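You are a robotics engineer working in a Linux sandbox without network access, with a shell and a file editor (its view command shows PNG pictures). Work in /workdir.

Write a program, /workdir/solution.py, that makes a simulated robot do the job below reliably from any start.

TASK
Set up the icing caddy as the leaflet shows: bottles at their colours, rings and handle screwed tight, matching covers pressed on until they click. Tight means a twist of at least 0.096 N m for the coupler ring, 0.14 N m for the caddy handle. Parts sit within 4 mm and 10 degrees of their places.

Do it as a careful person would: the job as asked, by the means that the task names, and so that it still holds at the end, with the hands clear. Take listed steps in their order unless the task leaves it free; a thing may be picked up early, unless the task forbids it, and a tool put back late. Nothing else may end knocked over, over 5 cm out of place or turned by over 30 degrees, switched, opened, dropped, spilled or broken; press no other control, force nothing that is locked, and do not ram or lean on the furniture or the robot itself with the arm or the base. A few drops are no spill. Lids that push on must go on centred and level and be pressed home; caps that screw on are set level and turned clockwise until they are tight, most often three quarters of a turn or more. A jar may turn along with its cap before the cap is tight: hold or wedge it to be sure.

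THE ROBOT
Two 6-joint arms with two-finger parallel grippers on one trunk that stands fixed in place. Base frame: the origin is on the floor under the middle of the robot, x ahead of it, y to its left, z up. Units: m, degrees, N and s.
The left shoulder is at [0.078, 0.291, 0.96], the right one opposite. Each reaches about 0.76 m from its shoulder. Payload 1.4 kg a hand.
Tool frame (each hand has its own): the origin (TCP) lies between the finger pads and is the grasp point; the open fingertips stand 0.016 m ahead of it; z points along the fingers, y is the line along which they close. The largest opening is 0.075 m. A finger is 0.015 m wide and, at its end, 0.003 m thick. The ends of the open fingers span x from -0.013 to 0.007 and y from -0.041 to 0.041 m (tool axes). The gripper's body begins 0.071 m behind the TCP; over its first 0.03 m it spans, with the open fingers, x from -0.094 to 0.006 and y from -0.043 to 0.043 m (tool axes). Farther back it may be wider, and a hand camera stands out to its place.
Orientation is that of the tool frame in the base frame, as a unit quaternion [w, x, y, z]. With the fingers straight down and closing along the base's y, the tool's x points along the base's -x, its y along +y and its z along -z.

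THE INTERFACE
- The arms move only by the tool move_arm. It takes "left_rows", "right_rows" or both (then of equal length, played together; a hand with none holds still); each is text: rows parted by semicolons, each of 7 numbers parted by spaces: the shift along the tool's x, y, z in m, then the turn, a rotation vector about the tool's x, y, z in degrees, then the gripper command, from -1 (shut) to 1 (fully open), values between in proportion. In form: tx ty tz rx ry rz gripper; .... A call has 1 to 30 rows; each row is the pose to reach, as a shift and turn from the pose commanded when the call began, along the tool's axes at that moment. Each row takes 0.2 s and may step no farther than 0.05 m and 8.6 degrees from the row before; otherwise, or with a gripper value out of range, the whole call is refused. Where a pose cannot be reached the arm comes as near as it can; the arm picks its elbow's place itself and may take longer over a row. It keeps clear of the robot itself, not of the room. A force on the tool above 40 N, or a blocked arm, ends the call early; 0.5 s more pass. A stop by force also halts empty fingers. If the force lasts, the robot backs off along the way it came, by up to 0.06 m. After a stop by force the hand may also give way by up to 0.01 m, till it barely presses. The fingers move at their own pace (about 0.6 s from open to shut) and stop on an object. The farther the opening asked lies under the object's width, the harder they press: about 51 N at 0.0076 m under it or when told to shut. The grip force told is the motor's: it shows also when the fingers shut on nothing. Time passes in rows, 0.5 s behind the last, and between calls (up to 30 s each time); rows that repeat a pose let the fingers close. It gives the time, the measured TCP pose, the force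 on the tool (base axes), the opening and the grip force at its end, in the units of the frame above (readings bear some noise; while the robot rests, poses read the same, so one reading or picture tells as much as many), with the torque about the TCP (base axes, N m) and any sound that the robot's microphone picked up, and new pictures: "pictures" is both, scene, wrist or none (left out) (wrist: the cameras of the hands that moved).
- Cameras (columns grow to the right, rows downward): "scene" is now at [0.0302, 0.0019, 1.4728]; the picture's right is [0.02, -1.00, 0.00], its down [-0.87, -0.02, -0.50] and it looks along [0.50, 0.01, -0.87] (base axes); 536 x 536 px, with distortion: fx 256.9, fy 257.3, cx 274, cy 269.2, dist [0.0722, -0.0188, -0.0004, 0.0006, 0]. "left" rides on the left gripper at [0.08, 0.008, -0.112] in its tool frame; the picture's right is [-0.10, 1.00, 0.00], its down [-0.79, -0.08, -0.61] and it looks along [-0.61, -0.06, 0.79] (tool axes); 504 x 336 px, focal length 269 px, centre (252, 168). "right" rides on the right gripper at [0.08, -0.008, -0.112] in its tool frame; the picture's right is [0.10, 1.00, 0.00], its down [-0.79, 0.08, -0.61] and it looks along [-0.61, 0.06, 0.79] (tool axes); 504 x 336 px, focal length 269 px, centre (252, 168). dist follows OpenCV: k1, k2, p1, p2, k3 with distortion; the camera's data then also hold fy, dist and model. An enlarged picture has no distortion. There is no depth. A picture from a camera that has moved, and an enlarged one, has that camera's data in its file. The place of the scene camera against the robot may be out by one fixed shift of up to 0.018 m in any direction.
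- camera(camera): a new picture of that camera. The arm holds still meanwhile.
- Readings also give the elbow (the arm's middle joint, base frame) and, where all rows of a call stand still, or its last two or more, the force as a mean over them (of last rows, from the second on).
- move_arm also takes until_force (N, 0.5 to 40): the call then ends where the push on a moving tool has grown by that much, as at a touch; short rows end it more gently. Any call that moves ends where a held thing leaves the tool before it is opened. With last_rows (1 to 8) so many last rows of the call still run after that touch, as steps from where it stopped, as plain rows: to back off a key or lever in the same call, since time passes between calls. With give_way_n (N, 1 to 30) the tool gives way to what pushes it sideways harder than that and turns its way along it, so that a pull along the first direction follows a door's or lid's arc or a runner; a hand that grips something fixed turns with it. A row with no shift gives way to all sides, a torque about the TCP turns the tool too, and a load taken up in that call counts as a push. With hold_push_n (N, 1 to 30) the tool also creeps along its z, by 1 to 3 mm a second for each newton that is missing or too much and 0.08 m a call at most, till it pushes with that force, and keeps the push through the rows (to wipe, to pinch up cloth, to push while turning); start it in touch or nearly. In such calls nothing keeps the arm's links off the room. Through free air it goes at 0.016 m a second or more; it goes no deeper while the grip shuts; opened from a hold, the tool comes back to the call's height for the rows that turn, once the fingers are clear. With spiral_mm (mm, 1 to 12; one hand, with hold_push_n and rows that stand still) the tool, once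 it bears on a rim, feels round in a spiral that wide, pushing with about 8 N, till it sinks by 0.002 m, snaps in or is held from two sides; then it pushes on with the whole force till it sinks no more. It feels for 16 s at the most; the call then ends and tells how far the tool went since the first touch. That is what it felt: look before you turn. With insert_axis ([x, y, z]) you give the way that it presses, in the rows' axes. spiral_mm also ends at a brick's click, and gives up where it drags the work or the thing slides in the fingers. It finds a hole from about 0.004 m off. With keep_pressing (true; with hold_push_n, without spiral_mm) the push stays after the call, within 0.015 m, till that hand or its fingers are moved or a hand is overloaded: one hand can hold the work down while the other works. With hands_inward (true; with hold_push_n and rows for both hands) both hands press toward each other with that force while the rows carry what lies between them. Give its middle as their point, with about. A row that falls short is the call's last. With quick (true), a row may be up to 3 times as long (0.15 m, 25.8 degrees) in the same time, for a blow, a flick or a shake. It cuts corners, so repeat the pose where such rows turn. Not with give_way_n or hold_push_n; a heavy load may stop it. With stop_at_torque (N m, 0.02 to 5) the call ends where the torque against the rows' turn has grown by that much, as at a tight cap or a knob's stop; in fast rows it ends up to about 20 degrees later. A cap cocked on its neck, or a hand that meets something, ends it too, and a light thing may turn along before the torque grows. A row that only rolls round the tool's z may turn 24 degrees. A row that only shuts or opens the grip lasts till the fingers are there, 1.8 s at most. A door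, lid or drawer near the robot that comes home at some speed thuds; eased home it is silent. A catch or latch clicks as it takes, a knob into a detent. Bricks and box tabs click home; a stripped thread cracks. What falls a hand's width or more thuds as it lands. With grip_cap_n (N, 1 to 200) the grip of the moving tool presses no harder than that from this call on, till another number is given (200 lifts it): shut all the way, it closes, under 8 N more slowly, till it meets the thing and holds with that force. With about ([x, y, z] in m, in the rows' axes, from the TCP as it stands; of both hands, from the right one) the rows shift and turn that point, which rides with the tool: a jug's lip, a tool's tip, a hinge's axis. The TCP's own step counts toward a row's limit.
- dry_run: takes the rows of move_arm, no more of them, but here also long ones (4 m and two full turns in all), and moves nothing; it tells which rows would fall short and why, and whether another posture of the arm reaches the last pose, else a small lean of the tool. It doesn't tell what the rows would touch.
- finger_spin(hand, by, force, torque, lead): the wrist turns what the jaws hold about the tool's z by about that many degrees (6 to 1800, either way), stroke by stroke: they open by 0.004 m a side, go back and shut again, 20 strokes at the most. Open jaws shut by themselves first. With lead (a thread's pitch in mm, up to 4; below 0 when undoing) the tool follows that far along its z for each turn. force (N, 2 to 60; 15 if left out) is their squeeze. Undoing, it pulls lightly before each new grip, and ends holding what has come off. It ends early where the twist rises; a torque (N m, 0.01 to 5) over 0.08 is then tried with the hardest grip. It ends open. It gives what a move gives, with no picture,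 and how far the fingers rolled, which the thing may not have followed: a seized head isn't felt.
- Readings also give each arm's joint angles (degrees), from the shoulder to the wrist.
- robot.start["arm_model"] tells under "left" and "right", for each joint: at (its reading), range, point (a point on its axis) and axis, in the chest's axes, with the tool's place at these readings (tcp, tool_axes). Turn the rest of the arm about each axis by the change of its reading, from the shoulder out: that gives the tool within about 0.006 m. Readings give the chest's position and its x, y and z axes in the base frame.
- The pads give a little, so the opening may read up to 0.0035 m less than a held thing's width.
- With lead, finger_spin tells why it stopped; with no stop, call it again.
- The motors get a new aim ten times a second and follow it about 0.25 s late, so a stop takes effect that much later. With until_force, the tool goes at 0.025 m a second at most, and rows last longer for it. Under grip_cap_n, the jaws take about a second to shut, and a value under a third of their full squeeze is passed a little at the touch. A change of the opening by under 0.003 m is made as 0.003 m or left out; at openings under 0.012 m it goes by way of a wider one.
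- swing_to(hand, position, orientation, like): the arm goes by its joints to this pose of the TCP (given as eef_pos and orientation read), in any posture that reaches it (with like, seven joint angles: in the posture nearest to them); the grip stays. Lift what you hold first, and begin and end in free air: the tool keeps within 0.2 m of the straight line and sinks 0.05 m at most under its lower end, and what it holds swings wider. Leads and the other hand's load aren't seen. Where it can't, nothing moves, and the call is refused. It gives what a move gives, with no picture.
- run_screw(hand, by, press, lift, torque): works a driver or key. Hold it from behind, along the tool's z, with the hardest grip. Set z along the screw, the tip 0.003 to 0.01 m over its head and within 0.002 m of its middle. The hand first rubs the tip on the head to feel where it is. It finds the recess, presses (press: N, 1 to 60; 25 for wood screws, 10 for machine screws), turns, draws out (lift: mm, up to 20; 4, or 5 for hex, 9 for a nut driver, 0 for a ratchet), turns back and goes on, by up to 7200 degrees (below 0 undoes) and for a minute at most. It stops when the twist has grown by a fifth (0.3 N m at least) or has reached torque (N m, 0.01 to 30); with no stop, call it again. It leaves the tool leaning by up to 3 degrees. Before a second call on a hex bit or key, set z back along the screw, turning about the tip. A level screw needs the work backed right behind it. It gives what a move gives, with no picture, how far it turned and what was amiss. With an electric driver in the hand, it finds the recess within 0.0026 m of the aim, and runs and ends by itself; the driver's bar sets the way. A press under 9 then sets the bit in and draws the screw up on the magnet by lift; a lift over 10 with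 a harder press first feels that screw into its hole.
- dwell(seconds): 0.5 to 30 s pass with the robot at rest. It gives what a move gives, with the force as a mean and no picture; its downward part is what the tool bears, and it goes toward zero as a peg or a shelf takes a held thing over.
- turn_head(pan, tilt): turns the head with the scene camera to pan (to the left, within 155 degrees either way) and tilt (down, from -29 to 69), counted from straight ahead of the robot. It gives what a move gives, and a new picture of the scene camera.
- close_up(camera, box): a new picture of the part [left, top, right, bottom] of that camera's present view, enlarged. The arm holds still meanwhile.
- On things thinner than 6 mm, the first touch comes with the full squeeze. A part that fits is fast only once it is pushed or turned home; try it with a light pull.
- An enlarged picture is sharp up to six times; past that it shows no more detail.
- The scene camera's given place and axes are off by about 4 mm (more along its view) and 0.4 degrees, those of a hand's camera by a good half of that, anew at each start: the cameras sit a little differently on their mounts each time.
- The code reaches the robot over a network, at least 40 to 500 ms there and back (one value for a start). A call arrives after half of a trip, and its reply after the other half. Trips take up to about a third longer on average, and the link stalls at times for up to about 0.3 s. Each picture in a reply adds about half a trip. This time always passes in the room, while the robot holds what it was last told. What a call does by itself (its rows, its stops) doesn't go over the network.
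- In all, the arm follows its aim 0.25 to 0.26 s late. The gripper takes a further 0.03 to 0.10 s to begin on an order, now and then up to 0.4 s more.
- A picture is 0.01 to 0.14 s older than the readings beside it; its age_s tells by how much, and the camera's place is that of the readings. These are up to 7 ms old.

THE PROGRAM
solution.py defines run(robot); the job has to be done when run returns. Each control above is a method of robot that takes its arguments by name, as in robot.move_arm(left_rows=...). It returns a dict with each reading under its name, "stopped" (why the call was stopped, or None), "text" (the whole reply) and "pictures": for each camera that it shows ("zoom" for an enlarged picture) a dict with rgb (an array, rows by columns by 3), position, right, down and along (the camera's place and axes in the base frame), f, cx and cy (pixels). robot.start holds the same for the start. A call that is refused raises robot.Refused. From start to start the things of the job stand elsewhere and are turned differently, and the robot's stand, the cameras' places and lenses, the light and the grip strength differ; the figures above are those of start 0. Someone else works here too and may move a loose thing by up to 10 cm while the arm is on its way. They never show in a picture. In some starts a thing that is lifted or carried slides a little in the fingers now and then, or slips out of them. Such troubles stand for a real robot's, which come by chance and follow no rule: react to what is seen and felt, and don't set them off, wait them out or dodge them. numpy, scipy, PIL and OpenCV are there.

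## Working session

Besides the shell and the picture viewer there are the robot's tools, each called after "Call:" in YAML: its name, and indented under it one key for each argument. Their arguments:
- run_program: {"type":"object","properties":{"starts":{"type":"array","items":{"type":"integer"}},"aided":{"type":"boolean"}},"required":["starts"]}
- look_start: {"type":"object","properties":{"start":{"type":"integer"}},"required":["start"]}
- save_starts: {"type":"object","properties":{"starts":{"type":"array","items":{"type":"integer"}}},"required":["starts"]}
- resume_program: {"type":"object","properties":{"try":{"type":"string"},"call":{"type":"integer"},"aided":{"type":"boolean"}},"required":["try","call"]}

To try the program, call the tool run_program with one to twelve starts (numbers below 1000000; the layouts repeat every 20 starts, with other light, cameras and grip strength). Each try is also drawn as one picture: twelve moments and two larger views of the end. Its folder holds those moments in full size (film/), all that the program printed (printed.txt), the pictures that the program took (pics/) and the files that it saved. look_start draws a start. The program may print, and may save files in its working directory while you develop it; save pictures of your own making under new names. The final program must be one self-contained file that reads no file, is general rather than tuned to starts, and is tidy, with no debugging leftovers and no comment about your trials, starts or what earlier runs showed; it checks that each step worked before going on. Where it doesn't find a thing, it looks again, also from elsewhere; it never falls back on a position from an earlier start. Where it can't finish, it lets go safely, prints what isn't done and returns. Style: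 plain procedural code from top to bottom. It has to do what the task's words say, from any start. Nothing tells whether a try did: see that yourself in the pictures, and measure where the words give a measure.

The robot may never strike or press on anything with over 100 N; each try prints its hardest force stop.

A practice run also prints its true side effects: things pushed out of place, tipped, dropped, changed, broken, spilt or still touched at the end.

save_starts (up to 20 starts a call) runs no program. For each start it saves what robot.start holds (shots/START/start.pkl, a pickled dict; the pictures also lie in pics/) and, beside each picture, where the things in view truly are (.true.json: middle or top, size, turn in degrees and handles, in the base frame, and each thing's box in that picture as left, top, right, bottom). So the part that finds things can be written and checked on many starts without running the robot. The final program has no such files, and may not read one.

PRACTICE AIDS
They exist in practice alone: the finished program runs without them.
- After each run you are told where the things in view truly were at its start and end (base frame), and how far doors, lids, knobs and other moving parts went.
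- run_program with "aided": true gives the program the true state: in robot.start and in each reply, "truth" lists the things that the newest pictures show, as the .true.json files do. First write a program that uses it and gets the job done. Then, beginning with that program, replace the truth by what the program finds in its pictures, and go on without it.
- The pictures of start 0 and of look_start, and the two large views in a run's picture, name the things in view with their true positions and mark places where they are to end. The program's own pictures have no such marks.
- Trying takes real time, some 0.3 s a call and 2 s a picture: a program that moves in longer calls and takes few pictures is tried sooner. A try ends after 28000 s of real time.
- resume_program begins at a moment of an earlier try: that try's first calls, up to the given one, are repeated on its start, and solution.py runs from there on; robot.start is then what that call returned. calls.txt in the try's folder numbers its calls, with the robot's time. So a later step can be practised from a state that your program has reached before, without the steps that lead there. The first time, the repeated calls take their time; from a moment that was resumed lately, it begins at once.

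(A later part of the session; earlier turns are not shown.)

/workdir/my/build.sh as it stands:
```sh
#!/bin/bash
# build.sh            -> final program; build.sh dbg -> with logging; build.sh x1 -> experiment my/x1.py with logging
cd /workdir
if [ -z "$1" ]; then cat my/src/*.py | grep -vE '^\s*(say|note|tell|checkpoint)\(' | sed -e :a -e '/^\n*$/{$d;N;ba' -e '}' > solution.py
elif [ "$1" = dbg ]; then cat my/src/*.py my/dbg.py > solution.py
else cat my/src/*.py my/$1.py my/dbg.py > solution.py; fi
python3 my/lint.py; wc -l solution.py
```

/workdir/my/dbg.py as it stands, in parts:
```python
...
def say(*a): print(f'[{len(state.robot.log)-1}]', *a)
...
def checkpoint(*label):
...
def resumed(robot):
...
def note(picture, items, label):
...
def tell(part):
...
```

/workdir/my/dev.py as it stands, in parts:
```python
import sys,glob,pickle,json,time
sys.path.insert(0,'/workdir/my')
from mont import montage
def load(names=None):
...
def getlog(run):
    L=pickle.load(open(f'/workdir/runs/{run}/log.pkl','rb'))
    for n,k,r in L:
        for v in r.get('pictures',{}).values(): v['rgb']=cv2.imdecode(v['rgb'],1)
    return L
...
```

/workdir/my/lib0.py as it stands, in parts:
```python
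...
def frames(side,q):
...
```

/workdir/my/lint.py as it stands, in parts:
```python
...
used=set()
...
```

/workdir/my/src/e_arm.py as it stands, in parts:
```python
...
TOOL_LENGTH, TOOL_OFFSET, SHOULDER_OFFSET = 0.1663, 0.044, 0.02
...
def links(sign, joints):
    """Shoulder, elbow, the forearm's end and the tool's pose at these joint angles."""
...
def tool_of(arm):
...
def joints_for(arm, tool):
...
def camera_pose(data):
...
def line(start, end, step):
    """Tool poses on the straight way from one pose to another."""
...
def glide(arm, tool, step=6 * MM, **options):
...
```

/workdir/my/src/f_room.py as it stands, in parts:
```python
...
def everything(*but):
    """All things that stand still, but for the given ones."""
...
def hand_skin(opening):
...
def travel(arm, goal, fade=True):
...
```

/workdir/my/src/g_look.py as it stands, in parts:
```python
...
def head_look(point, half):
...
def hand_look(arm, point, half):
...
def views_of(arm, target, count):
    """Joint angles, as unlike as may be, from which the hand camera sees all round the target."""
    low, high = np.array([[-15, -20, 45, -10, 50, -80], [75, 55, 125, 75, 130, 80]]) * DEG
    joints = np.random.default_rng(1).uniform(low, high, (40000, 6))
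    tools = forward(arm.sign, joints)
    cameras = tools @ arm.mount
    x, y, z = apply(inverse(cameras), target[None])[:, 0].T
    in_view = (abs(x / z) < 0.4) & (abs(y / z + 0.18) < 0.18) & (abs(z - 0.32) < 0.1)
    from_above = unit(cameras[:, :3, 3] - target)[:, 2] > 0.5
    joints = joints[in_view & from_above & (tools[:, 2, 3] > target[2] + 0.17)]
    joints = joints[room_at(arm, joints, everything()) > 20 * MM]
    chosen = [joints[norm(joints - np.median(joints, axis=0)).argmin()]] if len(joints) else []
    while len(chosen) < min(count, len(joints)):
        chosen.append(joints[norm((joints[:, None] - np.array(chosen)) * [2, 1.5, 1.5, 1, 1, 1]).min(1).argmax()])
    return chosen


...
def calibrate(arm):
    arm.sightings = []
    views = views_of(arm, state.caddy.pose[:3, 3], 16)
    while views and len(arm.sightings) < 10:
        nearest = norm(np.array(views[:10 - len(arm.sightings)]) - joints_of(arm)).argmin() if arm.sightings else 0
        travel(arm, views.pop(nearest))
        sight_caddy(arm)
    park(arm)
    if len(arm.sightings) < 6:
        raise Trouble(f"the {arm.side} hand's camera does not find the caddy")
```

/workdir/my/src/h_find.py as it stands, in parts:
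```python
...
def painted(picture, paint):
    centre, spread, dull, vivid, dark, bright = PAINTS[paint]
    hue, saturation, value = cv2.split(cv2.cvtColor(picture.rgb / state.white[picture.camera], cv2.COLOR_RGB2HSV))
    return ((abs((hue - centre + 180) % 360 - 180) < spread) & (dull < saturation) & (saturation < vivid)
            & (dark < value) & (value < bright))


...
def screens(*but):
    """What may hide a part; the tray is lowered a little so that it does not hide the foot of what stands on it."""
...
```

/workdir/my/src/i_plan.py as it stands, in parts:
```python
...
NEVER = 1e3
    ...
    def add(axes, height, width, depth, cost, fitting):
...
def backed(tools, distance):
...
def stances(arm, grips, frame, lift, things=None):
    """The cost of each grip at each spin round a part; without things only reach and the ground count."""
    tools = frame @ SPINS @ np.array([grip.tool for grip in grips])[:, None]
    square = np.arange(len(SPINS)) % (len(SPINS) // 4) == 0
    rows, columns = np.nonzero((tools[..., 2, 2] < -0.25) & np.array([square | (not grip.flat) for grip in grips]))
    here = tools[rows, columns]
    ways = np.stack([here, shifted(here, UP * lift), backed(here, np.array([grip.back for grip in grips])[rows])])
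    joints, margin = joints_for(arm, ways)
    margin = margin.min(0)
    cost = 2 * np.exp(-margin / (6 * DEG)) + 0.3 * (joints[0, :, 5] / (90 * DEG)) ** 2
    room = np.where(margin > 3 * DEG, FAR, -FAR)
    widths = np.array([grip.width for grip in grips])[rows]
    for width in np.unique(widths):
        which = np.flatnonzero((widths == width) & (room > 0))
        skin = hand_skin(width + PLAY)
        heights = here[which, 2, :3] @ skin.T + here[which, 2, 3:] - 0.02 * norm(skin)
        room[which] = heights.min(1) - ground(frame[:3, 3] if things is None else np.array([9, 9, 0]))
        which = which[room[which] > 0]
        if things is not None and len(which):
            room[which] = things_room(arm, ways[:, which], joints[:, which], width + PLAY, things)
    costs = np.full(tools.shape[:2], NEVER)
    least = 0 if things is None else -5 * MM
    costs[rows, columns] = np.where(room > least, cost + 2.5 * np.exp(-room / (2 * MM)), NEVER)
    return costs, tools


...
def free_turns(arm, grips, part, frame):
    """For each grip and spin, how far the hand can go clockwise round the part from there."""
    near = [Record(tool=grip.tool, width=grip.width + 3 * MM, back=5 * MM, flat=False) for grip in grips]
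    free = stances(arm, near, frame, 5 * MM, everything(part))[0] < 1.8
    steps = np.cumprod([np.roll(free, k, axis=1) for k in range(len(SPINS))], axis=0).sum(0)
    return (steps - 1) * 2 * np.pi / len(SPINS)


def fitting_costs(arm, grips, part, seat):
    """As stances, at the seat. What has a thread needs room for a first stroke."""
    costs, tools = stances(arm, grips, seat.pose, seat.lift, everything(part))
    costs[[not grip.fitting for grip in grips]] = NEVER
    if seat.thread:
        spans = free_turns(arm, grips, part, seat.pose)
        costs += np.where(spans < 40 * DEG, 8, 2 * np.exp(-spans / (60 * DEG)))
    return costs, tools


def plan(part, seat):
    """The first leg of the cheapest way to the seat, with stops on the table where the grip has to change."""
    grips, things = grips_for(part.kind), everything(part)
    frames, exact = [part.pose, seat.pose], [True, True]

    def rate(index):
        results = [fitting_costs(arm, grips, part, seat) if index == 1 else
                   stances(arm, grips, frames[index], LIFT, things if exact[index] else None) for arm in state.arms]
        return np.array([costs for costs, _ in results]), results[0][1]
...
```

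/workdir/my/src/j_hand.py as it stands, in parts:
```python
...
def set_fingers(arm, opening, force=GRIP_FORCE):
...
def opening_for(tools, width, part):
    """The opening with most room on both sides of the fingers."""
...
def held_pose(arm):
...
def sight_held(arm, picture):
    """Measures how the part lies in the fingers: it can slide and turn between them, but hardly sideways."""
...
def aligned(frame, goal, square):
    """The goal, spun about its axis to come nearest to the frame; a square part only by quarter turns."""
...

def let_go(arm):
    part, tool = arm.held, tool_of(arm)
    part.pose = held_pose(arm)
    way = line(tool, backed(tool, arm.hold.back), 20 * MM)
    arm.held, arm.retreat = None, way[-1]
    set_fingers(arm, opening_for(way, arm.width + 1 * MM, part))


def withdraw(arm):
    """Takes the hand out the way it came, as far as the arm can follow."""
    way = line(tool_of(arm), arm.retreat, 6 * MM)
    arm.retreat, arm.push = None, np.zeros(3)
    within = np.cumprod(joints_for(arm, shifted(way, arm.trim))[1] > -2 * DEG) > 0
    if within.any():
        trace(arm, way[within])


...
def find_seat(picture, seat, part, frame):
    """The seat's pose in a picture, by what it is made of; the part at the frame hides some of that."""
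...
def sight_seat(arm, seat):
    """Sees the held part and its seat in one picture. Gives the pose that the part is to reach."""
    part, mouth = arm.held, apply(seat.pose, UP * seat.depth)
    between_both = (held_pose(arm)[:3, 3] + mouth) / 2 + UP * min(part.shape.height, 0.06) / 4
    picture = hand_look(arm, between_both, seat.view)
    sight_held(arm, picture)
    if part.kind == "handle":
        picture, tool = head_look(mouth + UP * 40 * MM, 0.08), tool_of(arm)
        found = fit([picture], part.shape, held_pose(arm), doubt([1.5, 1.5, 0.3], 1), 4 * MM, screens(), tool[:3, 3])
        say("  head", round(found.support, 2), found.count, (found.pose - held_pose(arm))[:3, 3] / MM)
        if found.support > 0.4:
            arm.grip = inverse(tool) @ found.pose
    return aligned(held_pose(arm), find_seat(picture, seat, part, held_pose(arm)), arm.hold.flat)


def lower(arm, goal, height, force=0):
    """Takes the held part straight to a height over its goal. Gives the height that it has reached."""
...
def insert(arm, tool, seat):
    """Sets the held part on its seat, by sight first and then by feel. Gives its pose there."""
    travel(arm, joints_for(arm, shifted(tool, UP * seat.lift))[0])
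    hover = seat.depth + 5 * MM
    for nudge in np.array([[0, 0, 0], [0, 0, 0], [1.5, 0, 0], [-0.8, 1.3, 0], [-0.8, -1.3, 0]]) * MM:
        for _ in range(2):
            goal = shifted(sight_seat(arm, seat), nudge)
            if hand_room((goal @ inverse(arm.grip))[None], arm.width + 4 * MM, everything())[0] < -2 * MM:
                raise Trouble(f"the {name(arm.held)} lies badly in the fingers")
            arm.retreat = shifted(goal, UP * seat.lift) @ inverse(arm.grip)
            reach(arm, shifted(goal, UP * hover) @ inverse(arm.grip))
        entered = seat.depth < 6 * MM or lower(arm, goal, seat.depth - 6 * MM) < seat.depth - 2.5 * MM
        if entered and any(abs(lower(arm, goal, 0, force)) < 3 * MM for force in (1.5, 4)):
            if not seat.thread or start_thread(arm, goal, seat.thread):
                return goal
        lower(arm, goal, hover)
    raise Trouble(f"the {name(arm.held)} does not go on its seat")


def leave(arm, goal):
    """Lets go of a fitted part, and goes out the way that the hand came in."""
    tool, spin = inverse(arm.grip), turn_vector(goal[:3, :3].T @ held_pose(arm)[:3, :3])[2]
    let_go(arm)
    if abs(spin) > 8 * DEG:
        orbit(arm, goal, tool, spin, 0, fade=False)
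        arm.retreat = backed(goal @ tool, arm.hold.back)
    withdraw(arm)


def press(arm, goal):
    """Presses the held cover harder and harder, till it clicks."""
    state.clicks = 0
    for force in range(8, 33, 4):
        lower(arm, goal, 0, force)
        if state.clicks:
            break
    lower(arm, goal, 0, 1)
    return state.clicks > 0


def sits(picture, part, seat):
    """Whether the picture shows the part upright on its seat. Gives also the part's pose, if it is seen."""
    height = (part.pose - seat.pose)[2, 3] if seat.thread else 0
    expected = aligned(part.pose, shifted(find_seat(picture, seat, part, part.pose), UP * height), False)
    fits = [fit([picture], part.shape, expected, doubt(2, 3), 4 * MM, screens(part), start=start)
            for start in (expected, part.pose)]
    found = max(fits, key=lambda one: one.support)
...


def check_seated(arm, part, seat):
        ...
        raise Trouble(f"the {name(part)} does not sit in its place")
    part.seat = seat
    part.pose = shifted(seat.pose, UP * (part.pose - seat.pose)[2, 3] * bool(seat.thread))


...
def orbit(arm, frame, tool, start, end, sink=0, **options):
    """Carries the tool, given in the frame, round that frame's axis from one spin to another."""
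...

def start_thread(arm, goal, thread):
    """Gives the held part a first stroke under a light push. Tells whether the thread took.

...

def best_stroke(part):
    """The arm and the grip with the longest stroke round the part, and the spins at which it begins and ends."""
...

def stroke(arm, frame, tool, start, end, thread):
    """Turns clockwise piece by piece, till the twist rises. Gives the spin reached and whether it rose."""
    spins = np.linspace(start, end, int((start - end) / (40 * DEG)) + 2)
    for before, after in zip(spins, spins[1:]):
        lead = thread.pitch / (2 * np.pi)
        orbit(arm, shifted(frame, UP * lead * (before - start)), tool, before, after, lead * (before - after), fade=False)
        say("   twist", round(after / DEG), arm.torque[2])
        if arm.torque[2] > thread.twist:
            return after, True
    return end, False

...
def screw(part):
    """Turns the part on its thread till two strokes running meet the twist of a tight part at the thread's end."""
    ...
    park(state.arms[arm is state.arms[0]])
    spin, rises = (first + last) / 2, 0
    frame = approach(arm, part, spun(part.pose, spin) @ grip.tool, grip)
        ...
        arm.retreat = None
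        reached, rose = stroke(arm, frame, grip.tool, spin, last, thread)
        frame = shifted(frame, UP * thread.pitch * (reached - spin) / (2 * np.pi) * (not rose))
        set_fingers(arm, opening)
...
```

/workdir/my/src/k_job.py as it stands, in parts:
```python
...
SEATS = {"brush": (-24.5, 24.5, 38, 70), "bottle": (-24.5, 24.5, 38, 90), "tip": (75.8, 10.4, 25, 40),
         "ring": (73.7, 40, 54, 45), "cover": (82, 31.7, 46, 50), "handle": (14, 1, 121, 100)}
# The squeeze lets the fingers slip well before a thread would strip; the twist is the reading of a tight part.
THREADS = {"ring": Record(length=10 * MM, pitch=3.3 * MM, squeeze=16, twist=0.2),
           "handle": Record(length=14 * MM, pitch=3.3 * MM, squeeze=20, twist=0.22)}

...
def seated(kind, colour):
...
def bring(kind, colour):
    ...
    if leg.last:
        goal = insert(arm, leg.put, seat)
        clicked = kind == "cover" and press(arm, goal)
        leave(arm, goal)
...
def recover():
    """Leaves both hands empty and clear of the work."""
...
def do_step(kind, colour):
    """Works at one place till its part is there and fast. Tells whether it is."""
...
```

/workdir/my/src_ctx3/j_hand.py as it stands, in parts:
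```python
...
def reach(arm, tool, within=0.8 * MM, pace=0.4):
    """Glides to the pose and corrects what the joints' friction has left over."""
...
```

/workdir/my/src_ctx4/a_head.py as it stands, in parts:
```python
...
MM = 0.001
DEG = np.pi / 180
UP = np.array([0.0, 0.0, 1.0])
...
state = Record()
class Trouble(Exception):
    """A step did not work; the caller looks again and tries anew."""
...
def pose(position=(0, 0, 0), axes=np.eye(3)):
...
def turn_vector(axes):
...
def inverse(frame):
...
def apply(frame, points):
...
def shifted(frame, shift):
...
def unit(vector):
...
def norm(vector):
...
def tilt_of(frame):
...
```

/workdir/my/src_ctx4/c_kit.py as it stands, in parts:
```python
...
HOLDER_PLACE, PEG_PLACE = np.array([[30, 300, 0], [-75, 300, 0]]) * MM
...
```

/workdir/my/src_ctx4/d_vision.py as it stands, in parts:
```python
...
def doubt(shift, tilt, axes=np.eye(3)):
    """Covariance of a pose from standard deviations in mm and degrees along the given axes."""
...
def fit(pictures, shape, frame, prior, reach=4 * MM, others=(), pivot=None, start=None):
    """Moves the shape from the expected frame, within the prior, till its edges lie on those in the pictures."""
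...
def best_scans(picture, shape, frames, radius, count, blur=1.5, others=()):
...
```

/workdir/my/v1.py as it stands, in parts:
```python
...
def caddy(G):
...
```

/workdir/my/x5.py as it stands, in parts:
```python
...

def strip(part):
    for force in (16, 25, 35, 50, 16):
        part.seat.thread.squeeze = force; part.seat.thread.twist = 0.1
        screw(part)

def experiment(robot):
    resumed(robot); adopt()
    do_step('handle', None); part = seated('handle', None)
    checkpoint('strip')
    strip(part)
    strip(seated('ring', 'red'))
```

View /workdir/tmp/a.png

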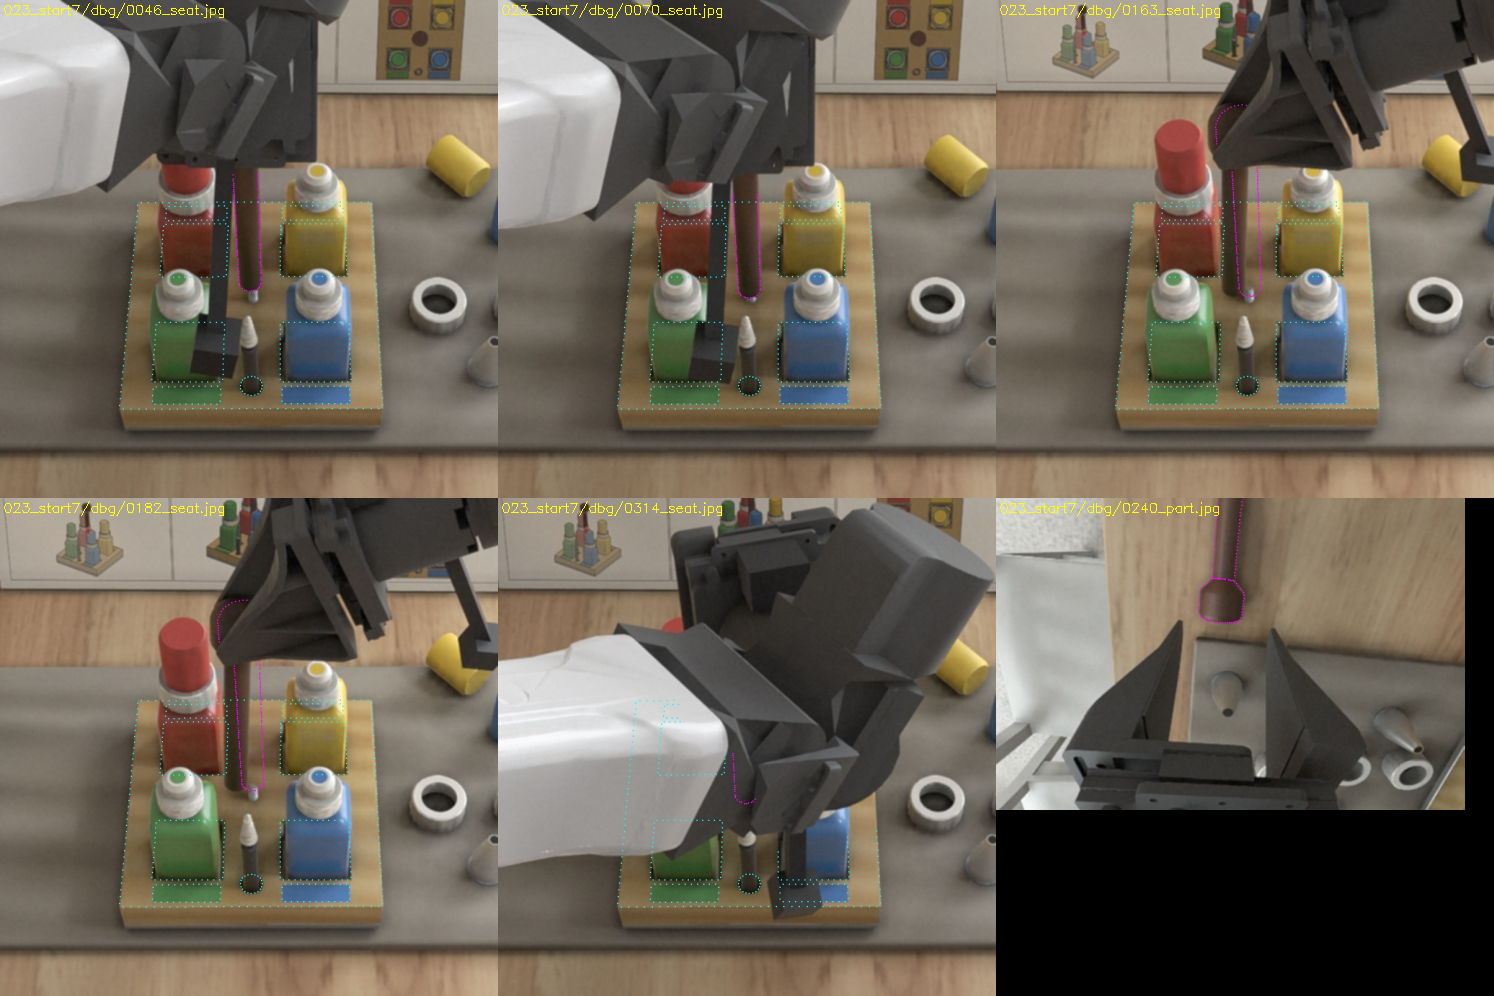

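```bash
cd /workdir && cat > my/t2.py <<'EOF'
import sys; sys.path.insert(0,'/workdir/my')
from dev import *
g=load('abcde'); globals().update(g)
import os
# all pictures in which a lying handle's foot faces the camera
out=[]
for run in sorted(os.listdir('runs')):
    if not os.path.exists(f'runs/{run}/log.pkl') or run<'011': continue
    L=pickle.load(open(f'runs/{run}/log.pkl','rb'))
    for i,(n,k,r) in enumerate(L):
        for cam,p in r.get('pictures',{}).items():
            for t in r.get('truth') or []:
                if 'handle' in t['name'] and t['tilt']>60:
                    c=np.array(t['centre']); T=camera_pose(p); loc=apply(inverse(T),c)
                    if loc[2]>0.05:
                        uv=loc[:2]/loc[2]*p['f']+[p['cx'],p['cy']]
                        out.append((p['f']/loc[2],run,i,cam,uv,p['rgb'],loc[2]))
out.sort(key=lambda o:-o[0]); ims=[]; seen=set()
for s,run,i,cam,uv,rgb,z in out:
    im=cv2.imdecode(rgb,1)[...,::-1]
    if (run,i//12) in seen or not(0<uv[0]<im.shape[1] and 0<uv[1]<im.shape[0]): continue
    seen.add((run,i//12)); h=int(s*.1); p=cv2.copyMakeBorder(im,h,h,h,h,0); u,v=uv.astype(int)
    c=cv2.resize(p[v:v+2*h,u:u+2*h],(300,300),interpolation=cv2.INTER_AREA); c=((c/255)**.7*255).astype(np.uint8); cv2.putText(c,f'{run} {i}',(2,12),0,.4,(0,255,255)); ims.append(c)
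    if len(ims)==20: break
cv2.imwrite('tmp/a.png',np.vstack([np.hstack(ims[k:k+5]) for k in range(0,20,5)]))
EOF
python3 my/t2.py
```

```text
Traceback (most recent call last):
  File "/workdir/my/t2.py", line 25, in <module>
    cv2.imwrite('tmp/a.png',np.vstack([np.hstack(ims[k:k+5]) for k in range(0,20,5)]))
                            ~~~~~~~~~^^^^^^^^^^^^^^^^^^^^^^^^^^^^^^^^^^^^^^^^^^^^^^^^
ValueError: all the input array dimensions except for the concatenation axis must match exactly, but along dimension 1, the array at index 0 has size 1500 and the array at index 3 has size 1200
```

View /workdir/tmp/a.png

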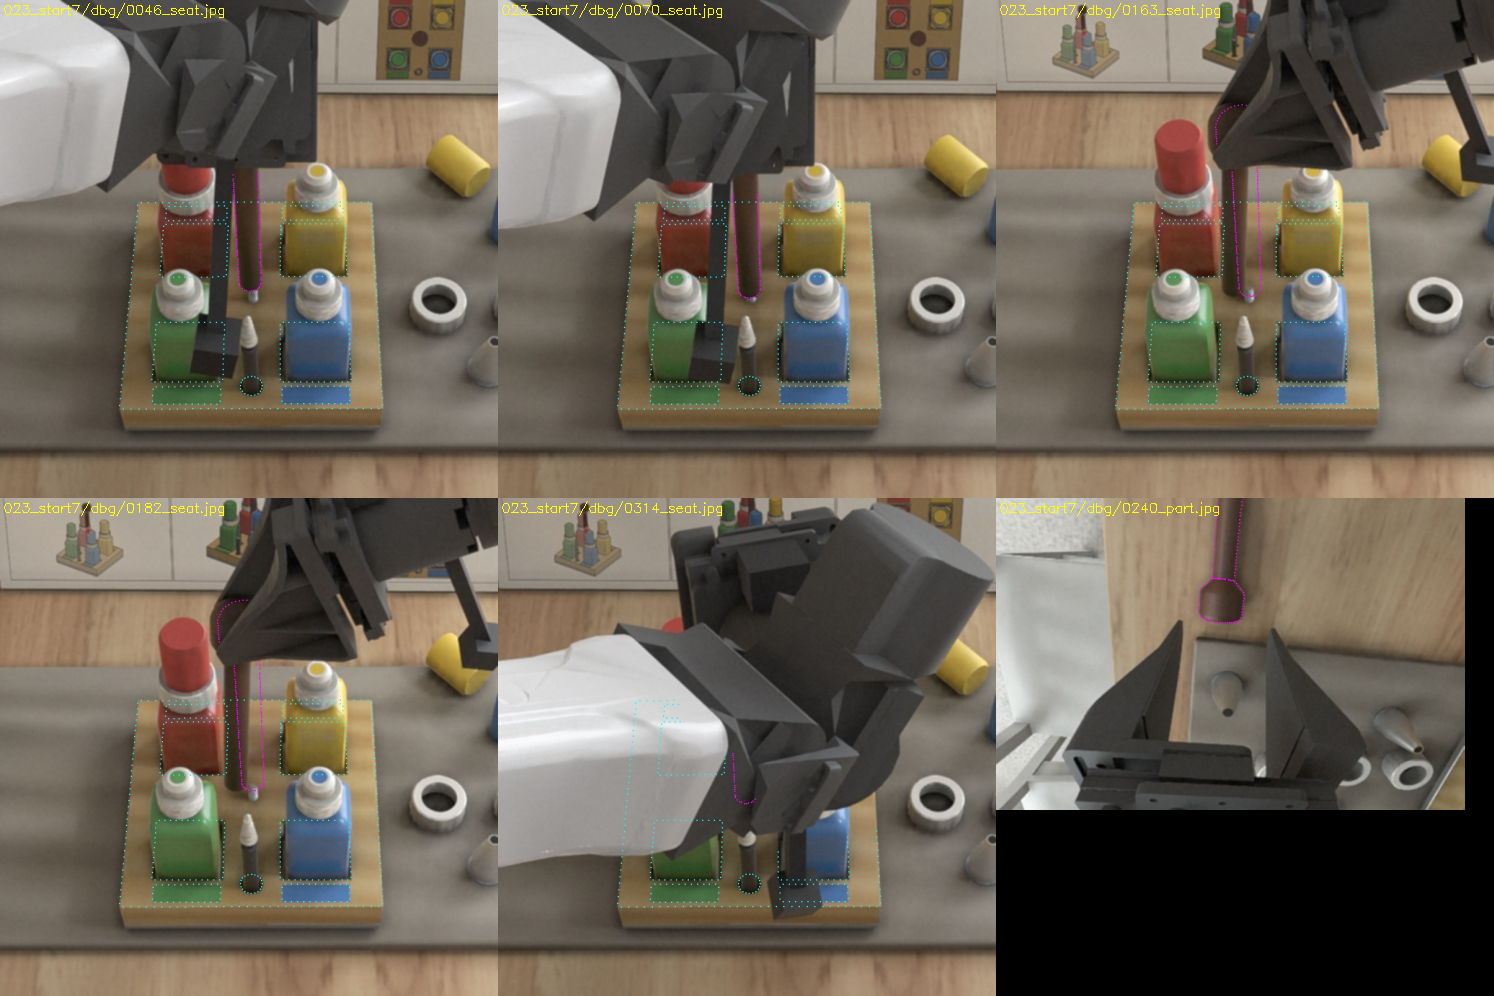

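```bash
cd /workdir && sed -i "s|^cv2.imwrite|ims+=[ims[0]*0]*20; cv2.imwrite|" my/t2.py && python3 my/t2.py
```

```text
(no output)
```

View /workdir/tmp/a.png

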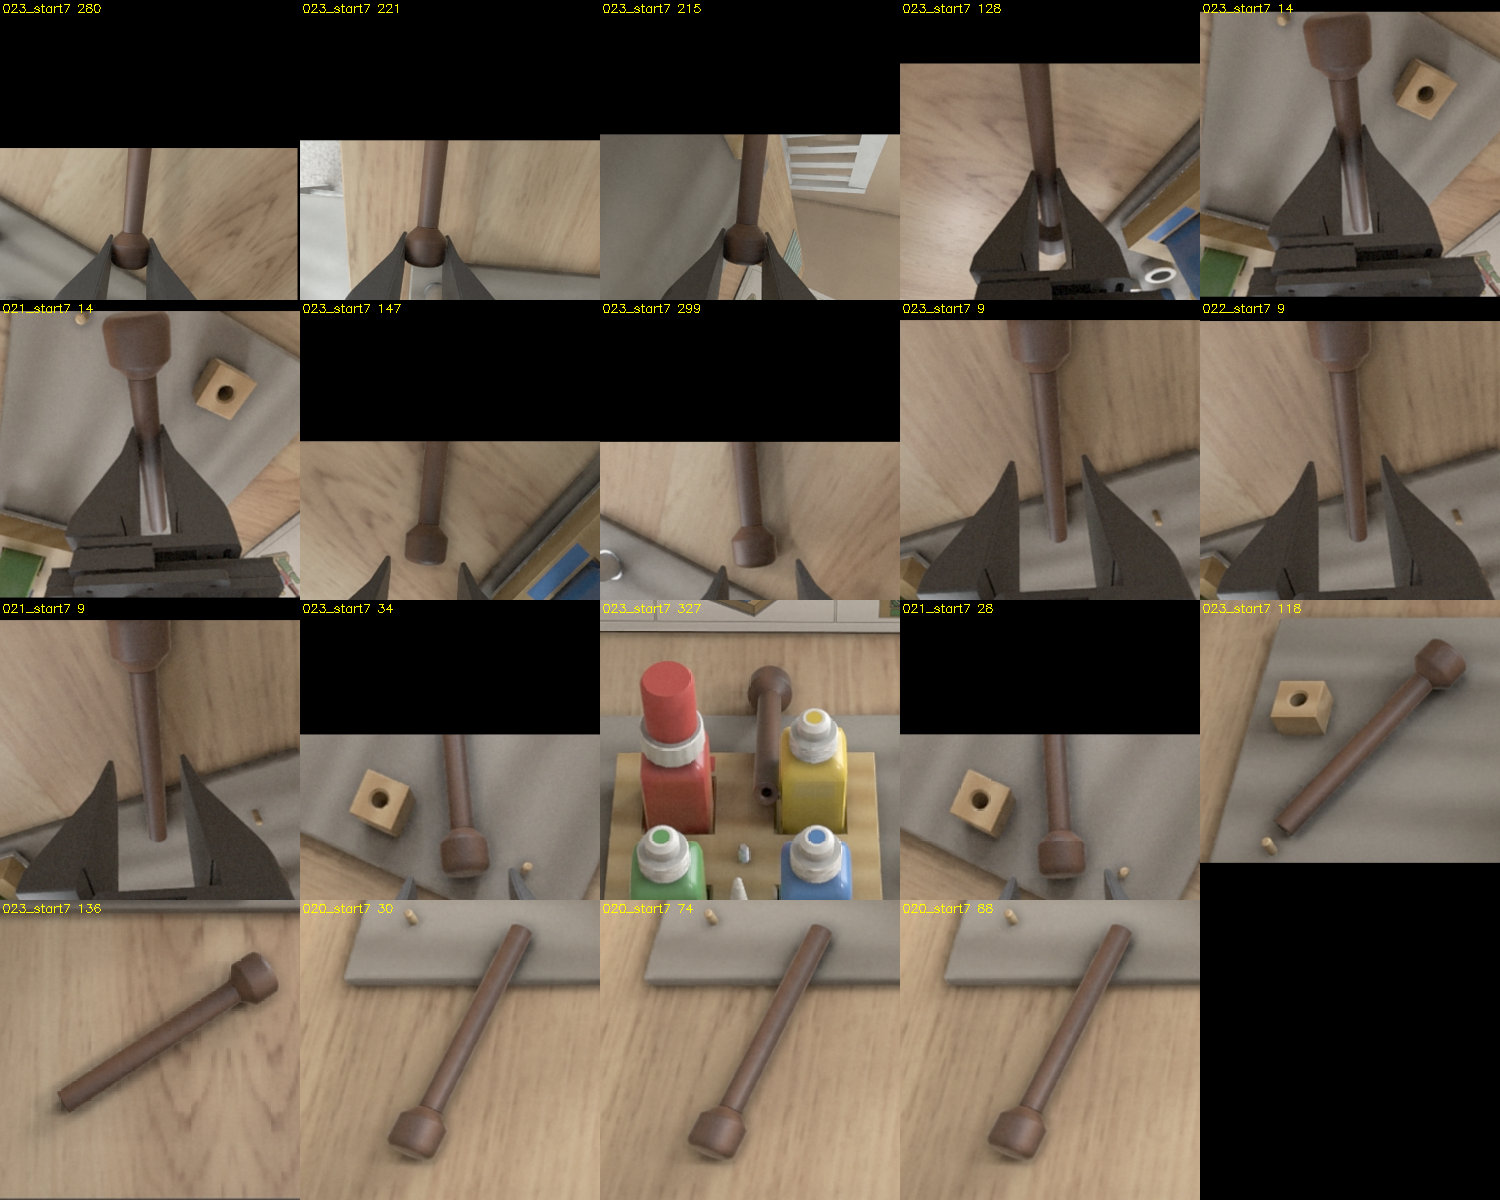

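```bash
cd /workdir && cat > my/t3.py <<'EOF'
import sys; sys.path.insert(0,'/workdir/my')
from dev import *
g=load('abcde'); globals().update(g)
L=getlog('023_start7'); ims=[]
def cropat(i,pt,half,out=500):
    p=L[i][2]['pictures']['zoom']; loc=apply(inverse(camera_pose(p)),np.array(pt)); uv=loc[:2]/loc[2]*p['f']+[p['cx'],p['cy']]; s=p['f']/loc[2]
    k=out/(2*half*s); M=np.float32([[k,0,out/2-k*uv[0]],[0,k,out/2-k*uv[1]]]); im=cv2.warpAffine(p['rgb'][...,::-1].copy(),M,(out,out),flags=cv2.INTER_CUBIC)
    im=((im/255)**.6*255).astype(np.uint8); cv2.putText(im,f'{i} {1000/s:.2f}mm/px box {2000*half:.0f}mm',(2,14),0,.5,(0,255,255)); return im
ims=[cropat(327,(.497,.016,.812),.035),cropat(163,(.481,.02,.812),.02),cropat(46,(.481,.02,.812),.02),cropat(59,(.481,.02,.812),.02),cropat(79,(.481,.02,.812),.02),cropat(90,(.481,.02,.812),.02)]
cv2.imwrite('tmp/a.png',np.vstack([np.hstack(ims[:3]),np.hstack(ims[3:])]))
EOF
python3 my/t3.py
```

```text
(no output)
```

View /workdir/tmp/a.png

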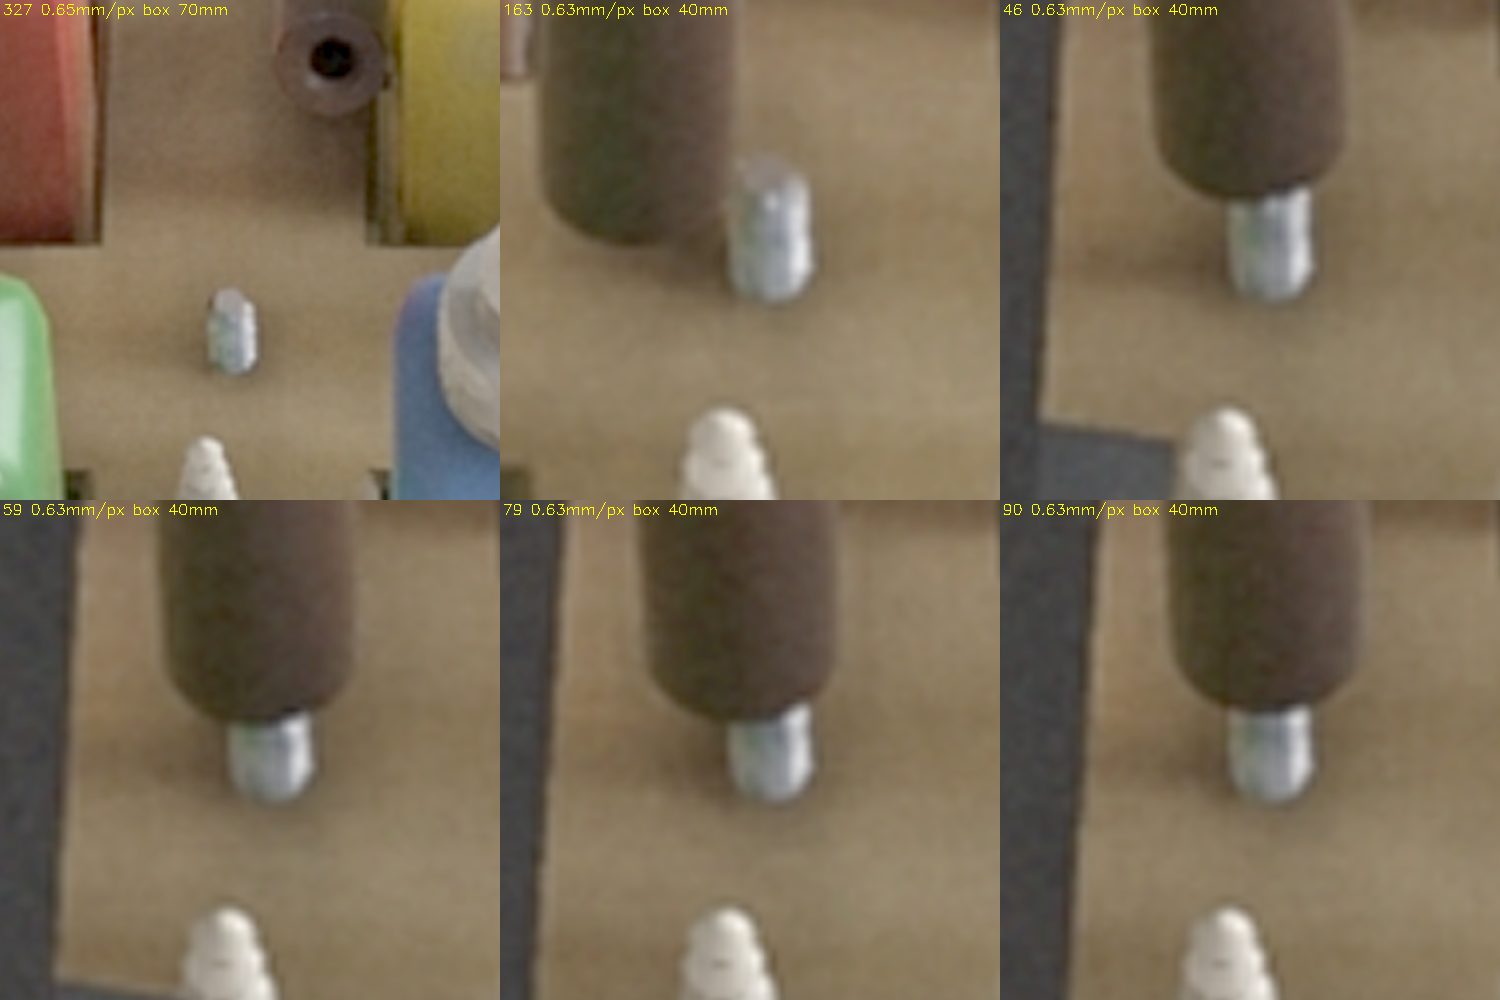

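```bash
cd /workdir
python3 - <<'EOF'
def sub(path, old, new, count=1):
    s=open(path).read(); assert old in s, (path, old); open(path,'w').write(s.replace(old,new,count))
def between(path, start, end, new):
    s=open(path).read(); i=s.index(start); k=s.index(end,i); open(path,'w').write(s[:i]+new+s[k:])
j='my/src/j_hand.py'; i='my/src/i_plan.py'; k='my/src/k_job.py'; g='my/src/g_look.py'; h='my/src/h_find.py'
between(j,'def start_thread','def best_stroke','')
between(j,'def leave(arm, goal)','def press(arm','''def foot_offset(arm, height):
    """How far the held handle's foot is from the stud's axis, by the head camera, if it is at that height."""
    shape, stud, others = arm.held.shape, state.caddy.pose[:3, 3], screens()
    picture = head_look(stud + UP * 30 * MM, 0.06)
    frame = held_pose(arm)
    frame[2, 3] = height
    fits = [fit([picture], shape, frame, doubt([8, 8, 0.05], 0.7), 3 * MM, others, frame[:3, 3], start)
            for start in [frame] + best_scans(picture, shape, [frame], 15 * MM, 1, others=others)]
    found = max(fits, key=lambda one: one.support)
    note(picture, [(shape, found.pose)], "foot")
    say("  foot", round(found.support, 2), found.count, (found.pivot - stud) / MM, (found.pivot - frame[:3, 3]) / MM, turn_vector(between(UP, found.pose[:3, 2])) / DEG)
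    if found.support < 0.35:
        raise Trouble("the handle's foot cannot be seen")
    return (found.pivot - stud) * [1, 1, 0]


def mount(arm, tool, seat):
    """Puts the handle over the stud. When it lands on the stud's top instead, the aim is set right by that miss."""
    travel(arm, joints_for(arm, shifted(tool, UP * seat.lift))[0])
    floor, jitter = seat.pose[2, 3], np.random.default_rng(0)
    shift = np.zeros(3)
    for attempt in range(20):
        if attempt % 4 == 0:
            sight_held(arm, hand_look(arm, arm.grip[:3, 3] @ tool_of(arm)[:3, :3].T / 3 + tool_of(arm)[:3, 3], seat.view))
        goal = shifted(aligned(held_pose(arm), seat.pose, False), shift)
        arm.retreat = shifted(goal, UP * seat.lift) @ inverse(arm.grip)
        if attempt == 0:
            reach(arm, shifted(goal, UP * (seat.depth + 12 * MM)) @ inverse(arm.grip))
            shift = (held_pose(arm) - seat.pose)[:3, 3] * [1, 1, 0] - foot_offset(arm, held_pose(arm)[2, 3])
            goal = shifted(goal, shift)
        lower(arm, goal, seat.depth + 6 * MM)
        sunk = lower(arm, goal, seat.depth - 2 * MM, 0.6) < seat.depth - 4 * MM
        if sunk and lower(arm, goal, 0, 2) < 4.5 * MM:
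            miss = foot_offset(arm, floor)
            if norm(miss) < 2 * MM:
                return goal
        else:
            miss = foot_offset(arm, floor + seat.depth)
        lower(arm, goal, seat.depth + 6 * MM)
        shift += jitter.normal(0, 0.04 * MM * attempt, 3) * [1, 1, 0] - 0.8 * miss / max(norm(miss) / (6 * MM), 1)
    raise Trouble("the handle does not go on the stud")


''')
between(j,'    if part.kind == "handle":\n        picture, tool = head_look','    return aligned(held_pose(arm), find_seat','')
sub(j,'''        entered = seat.depth < 6 * MM or lower(arm, goal, seat.depth - 6 * MM) < seat.depth - 2.5 * MM
        if entered and any(abs(lower(arm, goal, 0, force)) < 3 * MM for force in (1.5, 4)):
            if not seat.thread or start_thread(arm, goal, seat.thread):
                return goal
''','''        entered = lower(arm, goal, seat.depth - 6 * MM) < seat.depth - 2.5 * MM
        if entered and any(abs(lower(arm, goal, 0, force)) < 3 * MM for force in (1.5, 4)):
            return goal
''')
between(j,'def let_go(arm):','def withdraw','''def let_go(arm):
    """Opens the fingers, at first only a little so that a round part cannot roll off, and draws them out."""
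    part, tool, width = arm.held, tool_of(arm), arm.width + 1 * MM
    part.pose = held_pose(arm)
    way = line(tool, backed(tool, arm.hold.back), 20 * MM)
    arm.held, arm.retreat = None, way[-1]
    if tilt_of(part.pose) > 45 * DEG:
        set_fingers(arm, width + 4 * MM)
        state.robot.dwell(seconds=2)
    set_fingers(arm, opening_for(way, width, part))
    withdraw(arm)


''')
sub(j,'''    let_go(arm)
    withdraw(arm)
    part.pose = settle''','''    let_go(arm)
    part.pose = settle''')
sub(j,'''    height = (part.pose - seat.pose)[2, 3] if seat.thread else 0
    expected = aligned(part.pose, shifted(find_seat(picture, seat, part, part.pose), UP * height), False)
''','''    expected = aligned(part.pose, find_seat(picture, seat, part, part.pose), False)
''')
sub(j,'''    part.seat = seat
    part.pose = shifted(seat.pose, UP * (part.pose - seat.pose)[2, 3] * bool(seat.thread))
''','''    part.seat, part.pose = seat, seat.pose
''')
sub(j,'''def stroke(arm, frame, tool, start, end, thread):''','''def stroke(arm, frame, tool, start, end, thread, push):''')
sub(j,'''    for before, after in zip(spins, spins[1:]):
        lead = thread.pitch / (2 * np.pi)
        orbit(arm, shifted(frame, UP * lead * (before - start)), tool, before, after, lead * (before - after), fade=False)
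        say("   twist", round(after / DEG), arm.torque[2])
''','''    lead = thread.pitch / (2 * np.pi)
    for before, after in zip(spins, spins[1:]):
        orbit(arm, shifted(frame, UP * lead * (before - start)), tool, before, after, lead * (before - after),
              push=-UP * push, fade=False)
        say("   twist", round(after / DEG), arm.torque[2], (inverse(frame) @ tool_of(arm) @ inverse(tool) @ pose(UP * tool[2, 3]))[:3, 3] / MM - UP * tool[2, 3] / MM)
''')
sub(j,'''    spin, rises = (first + last) / 2, 0''','''    spin, swept, rises = (first + last) / 2, 0, 0''')
sub(j,'''        reached, rose = stroke(arm, frame, grip.tool, spin, last, thread)
''','''        reached, rose = stroke(arm, frame, grip.tool, spin, last, thread, 1.5 * (swept < np.pi and not rises))
        swept += spin - reached
        if arm.push.any():
            glide(arm, tool_of(arm))
''')
sub(k,"        goal = insert(arm, leg.put, seat)\n","        goal = (mount if kind == \"handle\" else insert)(arm, leg.put, seat)\n")
sub(k,"        leave(arm, goal)\n","        let_go(arm)\n")
sub(k,'"handle": (14, 1, 121, 100)','"handle": (4.2, 10, 131, 100)')
sub(k,'"handle": Record(length=14 * MM, pitch=3.3 * MM','"handle": Record(length=4.2 * MM, pitch=1.2 * MM')
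sub(i,'''    if part.kind == "handle":
        frames.append(state.tray.pose @ pose(PEG_PLACE))
''','')
between(i,'def fitting_costs','def plan(','''def view_room(arm, tools, point):
    """How far the hand and the forearm stay from the head camera's line of sight to the point."""
    eye = (state.head_error @ camera_pose(state.head))[:3, 3]
    elbow, end = links(arm.sign, joints_for(arm, tools)[0])[1:3]
    forearm = np.linspace(elbow, end, 8, axis=1) + arm.model[18:]
    wrist = apply(tools, np.array([[-TOOL_OFFSET, 0, -TOOL_LENGTH]]))
    hand, limb = (norm(np.cross(points - eye, unit(point - eye))).min(1)
                  for points in (apply(tools, hand_skin(30 * MM)), np.concatenate([forearm, wrist], 1)))
    return np.minimum(hand, limb - 50 * MM)


def fitting_costs(arm, grips, part, seat):
    """As stances, at the seat. The handle's foot has to stay in sight of the head camera."""
    costs, tools = stances(arm, grips, seat.pose, seat.lift, everything(part))
    costs[[not grip.fitting for grip in grips]] = NEVER
    if part.kind == "handle":
        room = view_room(arm, tools[costs < NEVER], apply(seat.pose, UP * 20 * MM))
        costs[costs < NEVER] += np.where(room > 18 * MM, 0, NEVER)
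    return costs, tools


''')
sub(i,'''    rows, columns = np.nonzero((tools[..., 2, 2] < -0.25) & np.array([square | (not grip.flat) for grip in grips]))
''','''    downward = (tools[..., 2, 2] < -0.25) & (abs(tools[..., 2, 1]) < 0.55)
    rows, columns = np.nonzero(downward & np.array([square | (not grip.flat) for grip in grips]))
''')
sub(i,'''    cost = 2 * np.exp(-margin / (6 * DEG)) + 0.3 * (joints[0, :, 5] / (90 * DEG)) ** 2
''','''    cost = (2 * np.exp(-margin / (6 * DEG)) + 0.3 * (joints[0, :, 5] / (90 * DEG)) ** 2
            + 0.5 * (joints[0, :, 4] / (60 * DEG) - 1.5) ** 2 + 4 * here[:, 2, 1] ** 2)
''')
sub(i,"everything(part))[0] < 1.8","everything(part))[0] < 2.2")
sub(g,"[[-15, -20, 45, -10, 50, -80], [75, 55, 125, 75, 130, 80]]","[[-15, -20, 45, -20, 32, -95], [75, 55, 125, 75, 148, 95]]")
sub(g,"(40000, 6)","(80000, 6)")
sub(g,"state.caddy.pose[:3, 3], 16)\n    while views and len(arm.sightings) < 10:\n        nearest = norm(np.array(views[:10 - len","state.caddy.pose[:3, 3], 18)\n    while views and len(arm.sightings) < 12:\n        nearest = norm(np.array(views[:12 - len")
sub(h,'''    hue, saturation, value = cv2.split(cv2.cvtColor(picture.rgb / state.white[picture.camera], cv2.COLOR_RGB2HSV))''','''    white = state.white.get(picture.camera, state.white["scene"])
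    hue, saturation, value = cv2.split(cv2.cvtColor(picture.rgb / white, cv2.COLOR_RGB2HSV))''')
open('my/x5.py','w').write('''
def strip(part):
    for force in (25, 35, 50, 16):
        part.seat.thread.squeeze = force; part.seat.thread.twist = 0.15
        try: screw(part)
        except Trouble as t: say('TROUBLE', t); recover()

_mount = mount
def mount(arm, tool, seat):
    goal = _mount(arm, tool, seat); tell(arm.held)
    for _ in range(2):
        arm.push = np.zeros(3); withdraw(arm); goal = _mount(arm, tool, seat); tell(arm.held)
    return goal

def experiment(robot):
    resumed(robot)
    do_step('handle', None); part = seated('handle', None)
    checkpoint('strip')
    strip(part)
    strip(seated('ring', 'red'))
''')
EOF
my/build.sh x5 && python3 my/resume.py 023_start7 472
```

```text
1756 solution.py
```

Call:
resume_program:
  try: "023_start7"
  call: 472
  aided: true

```text
start 7: the program ran to its end; ended at 1108 s after 27 calls; force stops 0; side effects: caddy handle is still touched; picture: runs/024_start7/film.png
truly, at the start (base frame, m): red icing bottle middle [0.353, 0.148, 0.809], turned -90.0 degrees; icing tip middle [0.437, -0.131, 0.785], turned -6.0 degrees; yellow icing bottle middle [0.53, 0.26, 0.821], turned -90.0 degrees; icing tip middle [0.322, -0.203, 0.773], turned -29.0 degrees; green icing bottle middle [0.53, 0.18, 0.821], turned -90.0 degrees; icing tip middle [0.685, -0.211, 0.764], turned -67.0 degrees; blue icing bottle middle [0.345, 0.218, 0.809], turned -175.0 degrees; icing tip middle [0.415, -0.28, 0.785], turned -90.0 degrees; tip brush middle [0.53, 0.33, 0.82], turned -90.0 degrees; coupler ring middle [0.485, -0.1, 0.774], turned -90.0 degrees; red tip cover middle [0.555, -0.22,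 0.786], turned -90.0 degrees; coupler ring middle [0.485, -0.16, 0.774], turned -90.0 degrees; yellow tip cover middle [0.607, -0.125, 0.781], turned 0.0 degrees; coupler ring middle [0.44, -0.219, 0.774], turned 159.0 degrees; green tip cover middle [0.555, -0.28, 0.786], turned -90.0 degrees; coupler ring middle [0.485, -0.28, 0.774], turned -90.0 degrees
truly, at the end (base frame, m): red icing bottle middle [0.518, 0.072, 0.829], turned -92.0 degrees; icing tip middle [0.437, -0.131, 0.785], turned -6.0 degrees; yellow icing bottle middle [0.517, -0.013, 0.829], turned -90.0 degrees; green icing bottle middle [0.432, 0.073, 0.829], turned 180.0 degrees; icing tip middle [0.685, -0.211, 0.764], turned -67.0 degrees; blue icing bottle middle [0.432, -0.013, 0.829], turned 180.0 degrees; icing tip middle [0.415, -0.28, 0.785], turned -90.0 degrees; tip brush middle [0.407, 0.03, 0.828], turned -121.0 degrees; coupler ring middle [0.485, -0.1, 0.774], turned -90.0 degrees; red tip cover middle [0.518, 0.072, 0.899], turned -44.0 degrees; coupler ring middle [0.485, -0.16, 0.774], turned -90.0 degrees; yellow tip cover middle [0.607, -0.124, 0.781], turned 0.0 degrees; coupler ring middle [0.499, -0.224, 0.774], turned 158.0 degrees; green tip cover middle [0.555, -0.28, 0.786], turned -90.0 degrees; coupler ring middle [0.518, 0.072, 0.87], turned 0.0 degrees; blue tip cover middle [0.555, -0.16, 0.786], turned -90.0 degrees
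=== CHECKPOINT 472 handle None t 1045
[4] check handle 0.25 0.77
[12] search handle 0.58 (array([0.55, 0.2 , 0.78]), np.float64(88.0))
[12] PLAN handle left 50 4.7 1 [-27.  43. 108.  27.  51.  92.] [ 34.  14. 104.  10.  93.   2.]
[16]   part handle 0.61 132 [-3.03  1.56 -3.29] [1.32 0.67 0.88]
[17]   reach 0 [-0.21  0.13 -1.05] 0.36
[18]   width 30.4 30.6
[23]   held 0.78 111 1 [ 0.22 -0.22  0.15] [ 0.25  1.72 -0.26]
[26]   reach 1 [-0.42 -0.23 -1.03] 0.23
 1726, in run
    if 'experiment' in globals(): experiment(logged)
                                  ~~~~~~~~~~^^^^^^^^
  File "solution.py", line 1691, in experiment
    do_step('handle', None); part = seated('handle', None)
    ~~~~~~~^^^^^^^^^^^^^^^^
  File "solution.py", line 1627, in do_step
    bring(kind, colour)
    ~~~~~^^^^^^^^^^^^^^
  File "solution.py", line 1594, in bring
    goal = (mount if kind == "handle" else insert)(arm, leg.put, seat)
  File "solution.py", line 1684, in mount
    goal = _mount(arm, tool, seat); tell(arm.held)
  File "solution.py", line 1417, in mount
    shift = (held_pose(arm) - seat.pose)[:3, 3] * [1, 1, 0] - foot_offset(arm, held_pose(arm)[2, 3])
                                                              ~~~~~~~~~~~^^^^^^^^^^^^^^^^^^^^^^^^^^^
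  File "solution.py", line 1399, in foot_offset
    say("  foot", round(found.support, 2), found.count, (found.pivot - stud) / MM, (found.pivot - frame[:3, 3]) / MM, turn_vector(between(UP, found.pose[:3, 2])) / DEG)
                                                                                                                      ~~~~~~~~~~~^^^^^^^^^^^^^^^^^^^^^^^^^^^^^^^^
  File "solution.py", line 43, in turn_vector
    return Rotation.from_matrix(axes).as_rotvec()
           ~~~~~~~~~~~~~~~~~~~~^^^^^^
  File "scipy/spatial/transform/_rotation.pyx", line 1128, in scipy.spatial.transform._rotation.Rotation.from_matrix
ValueError: Expected `matrix` to have shape (3, 3) or (N, 3, 3), got (3,)

real time 93 robot 86 calls 28 sim 1107.3
```

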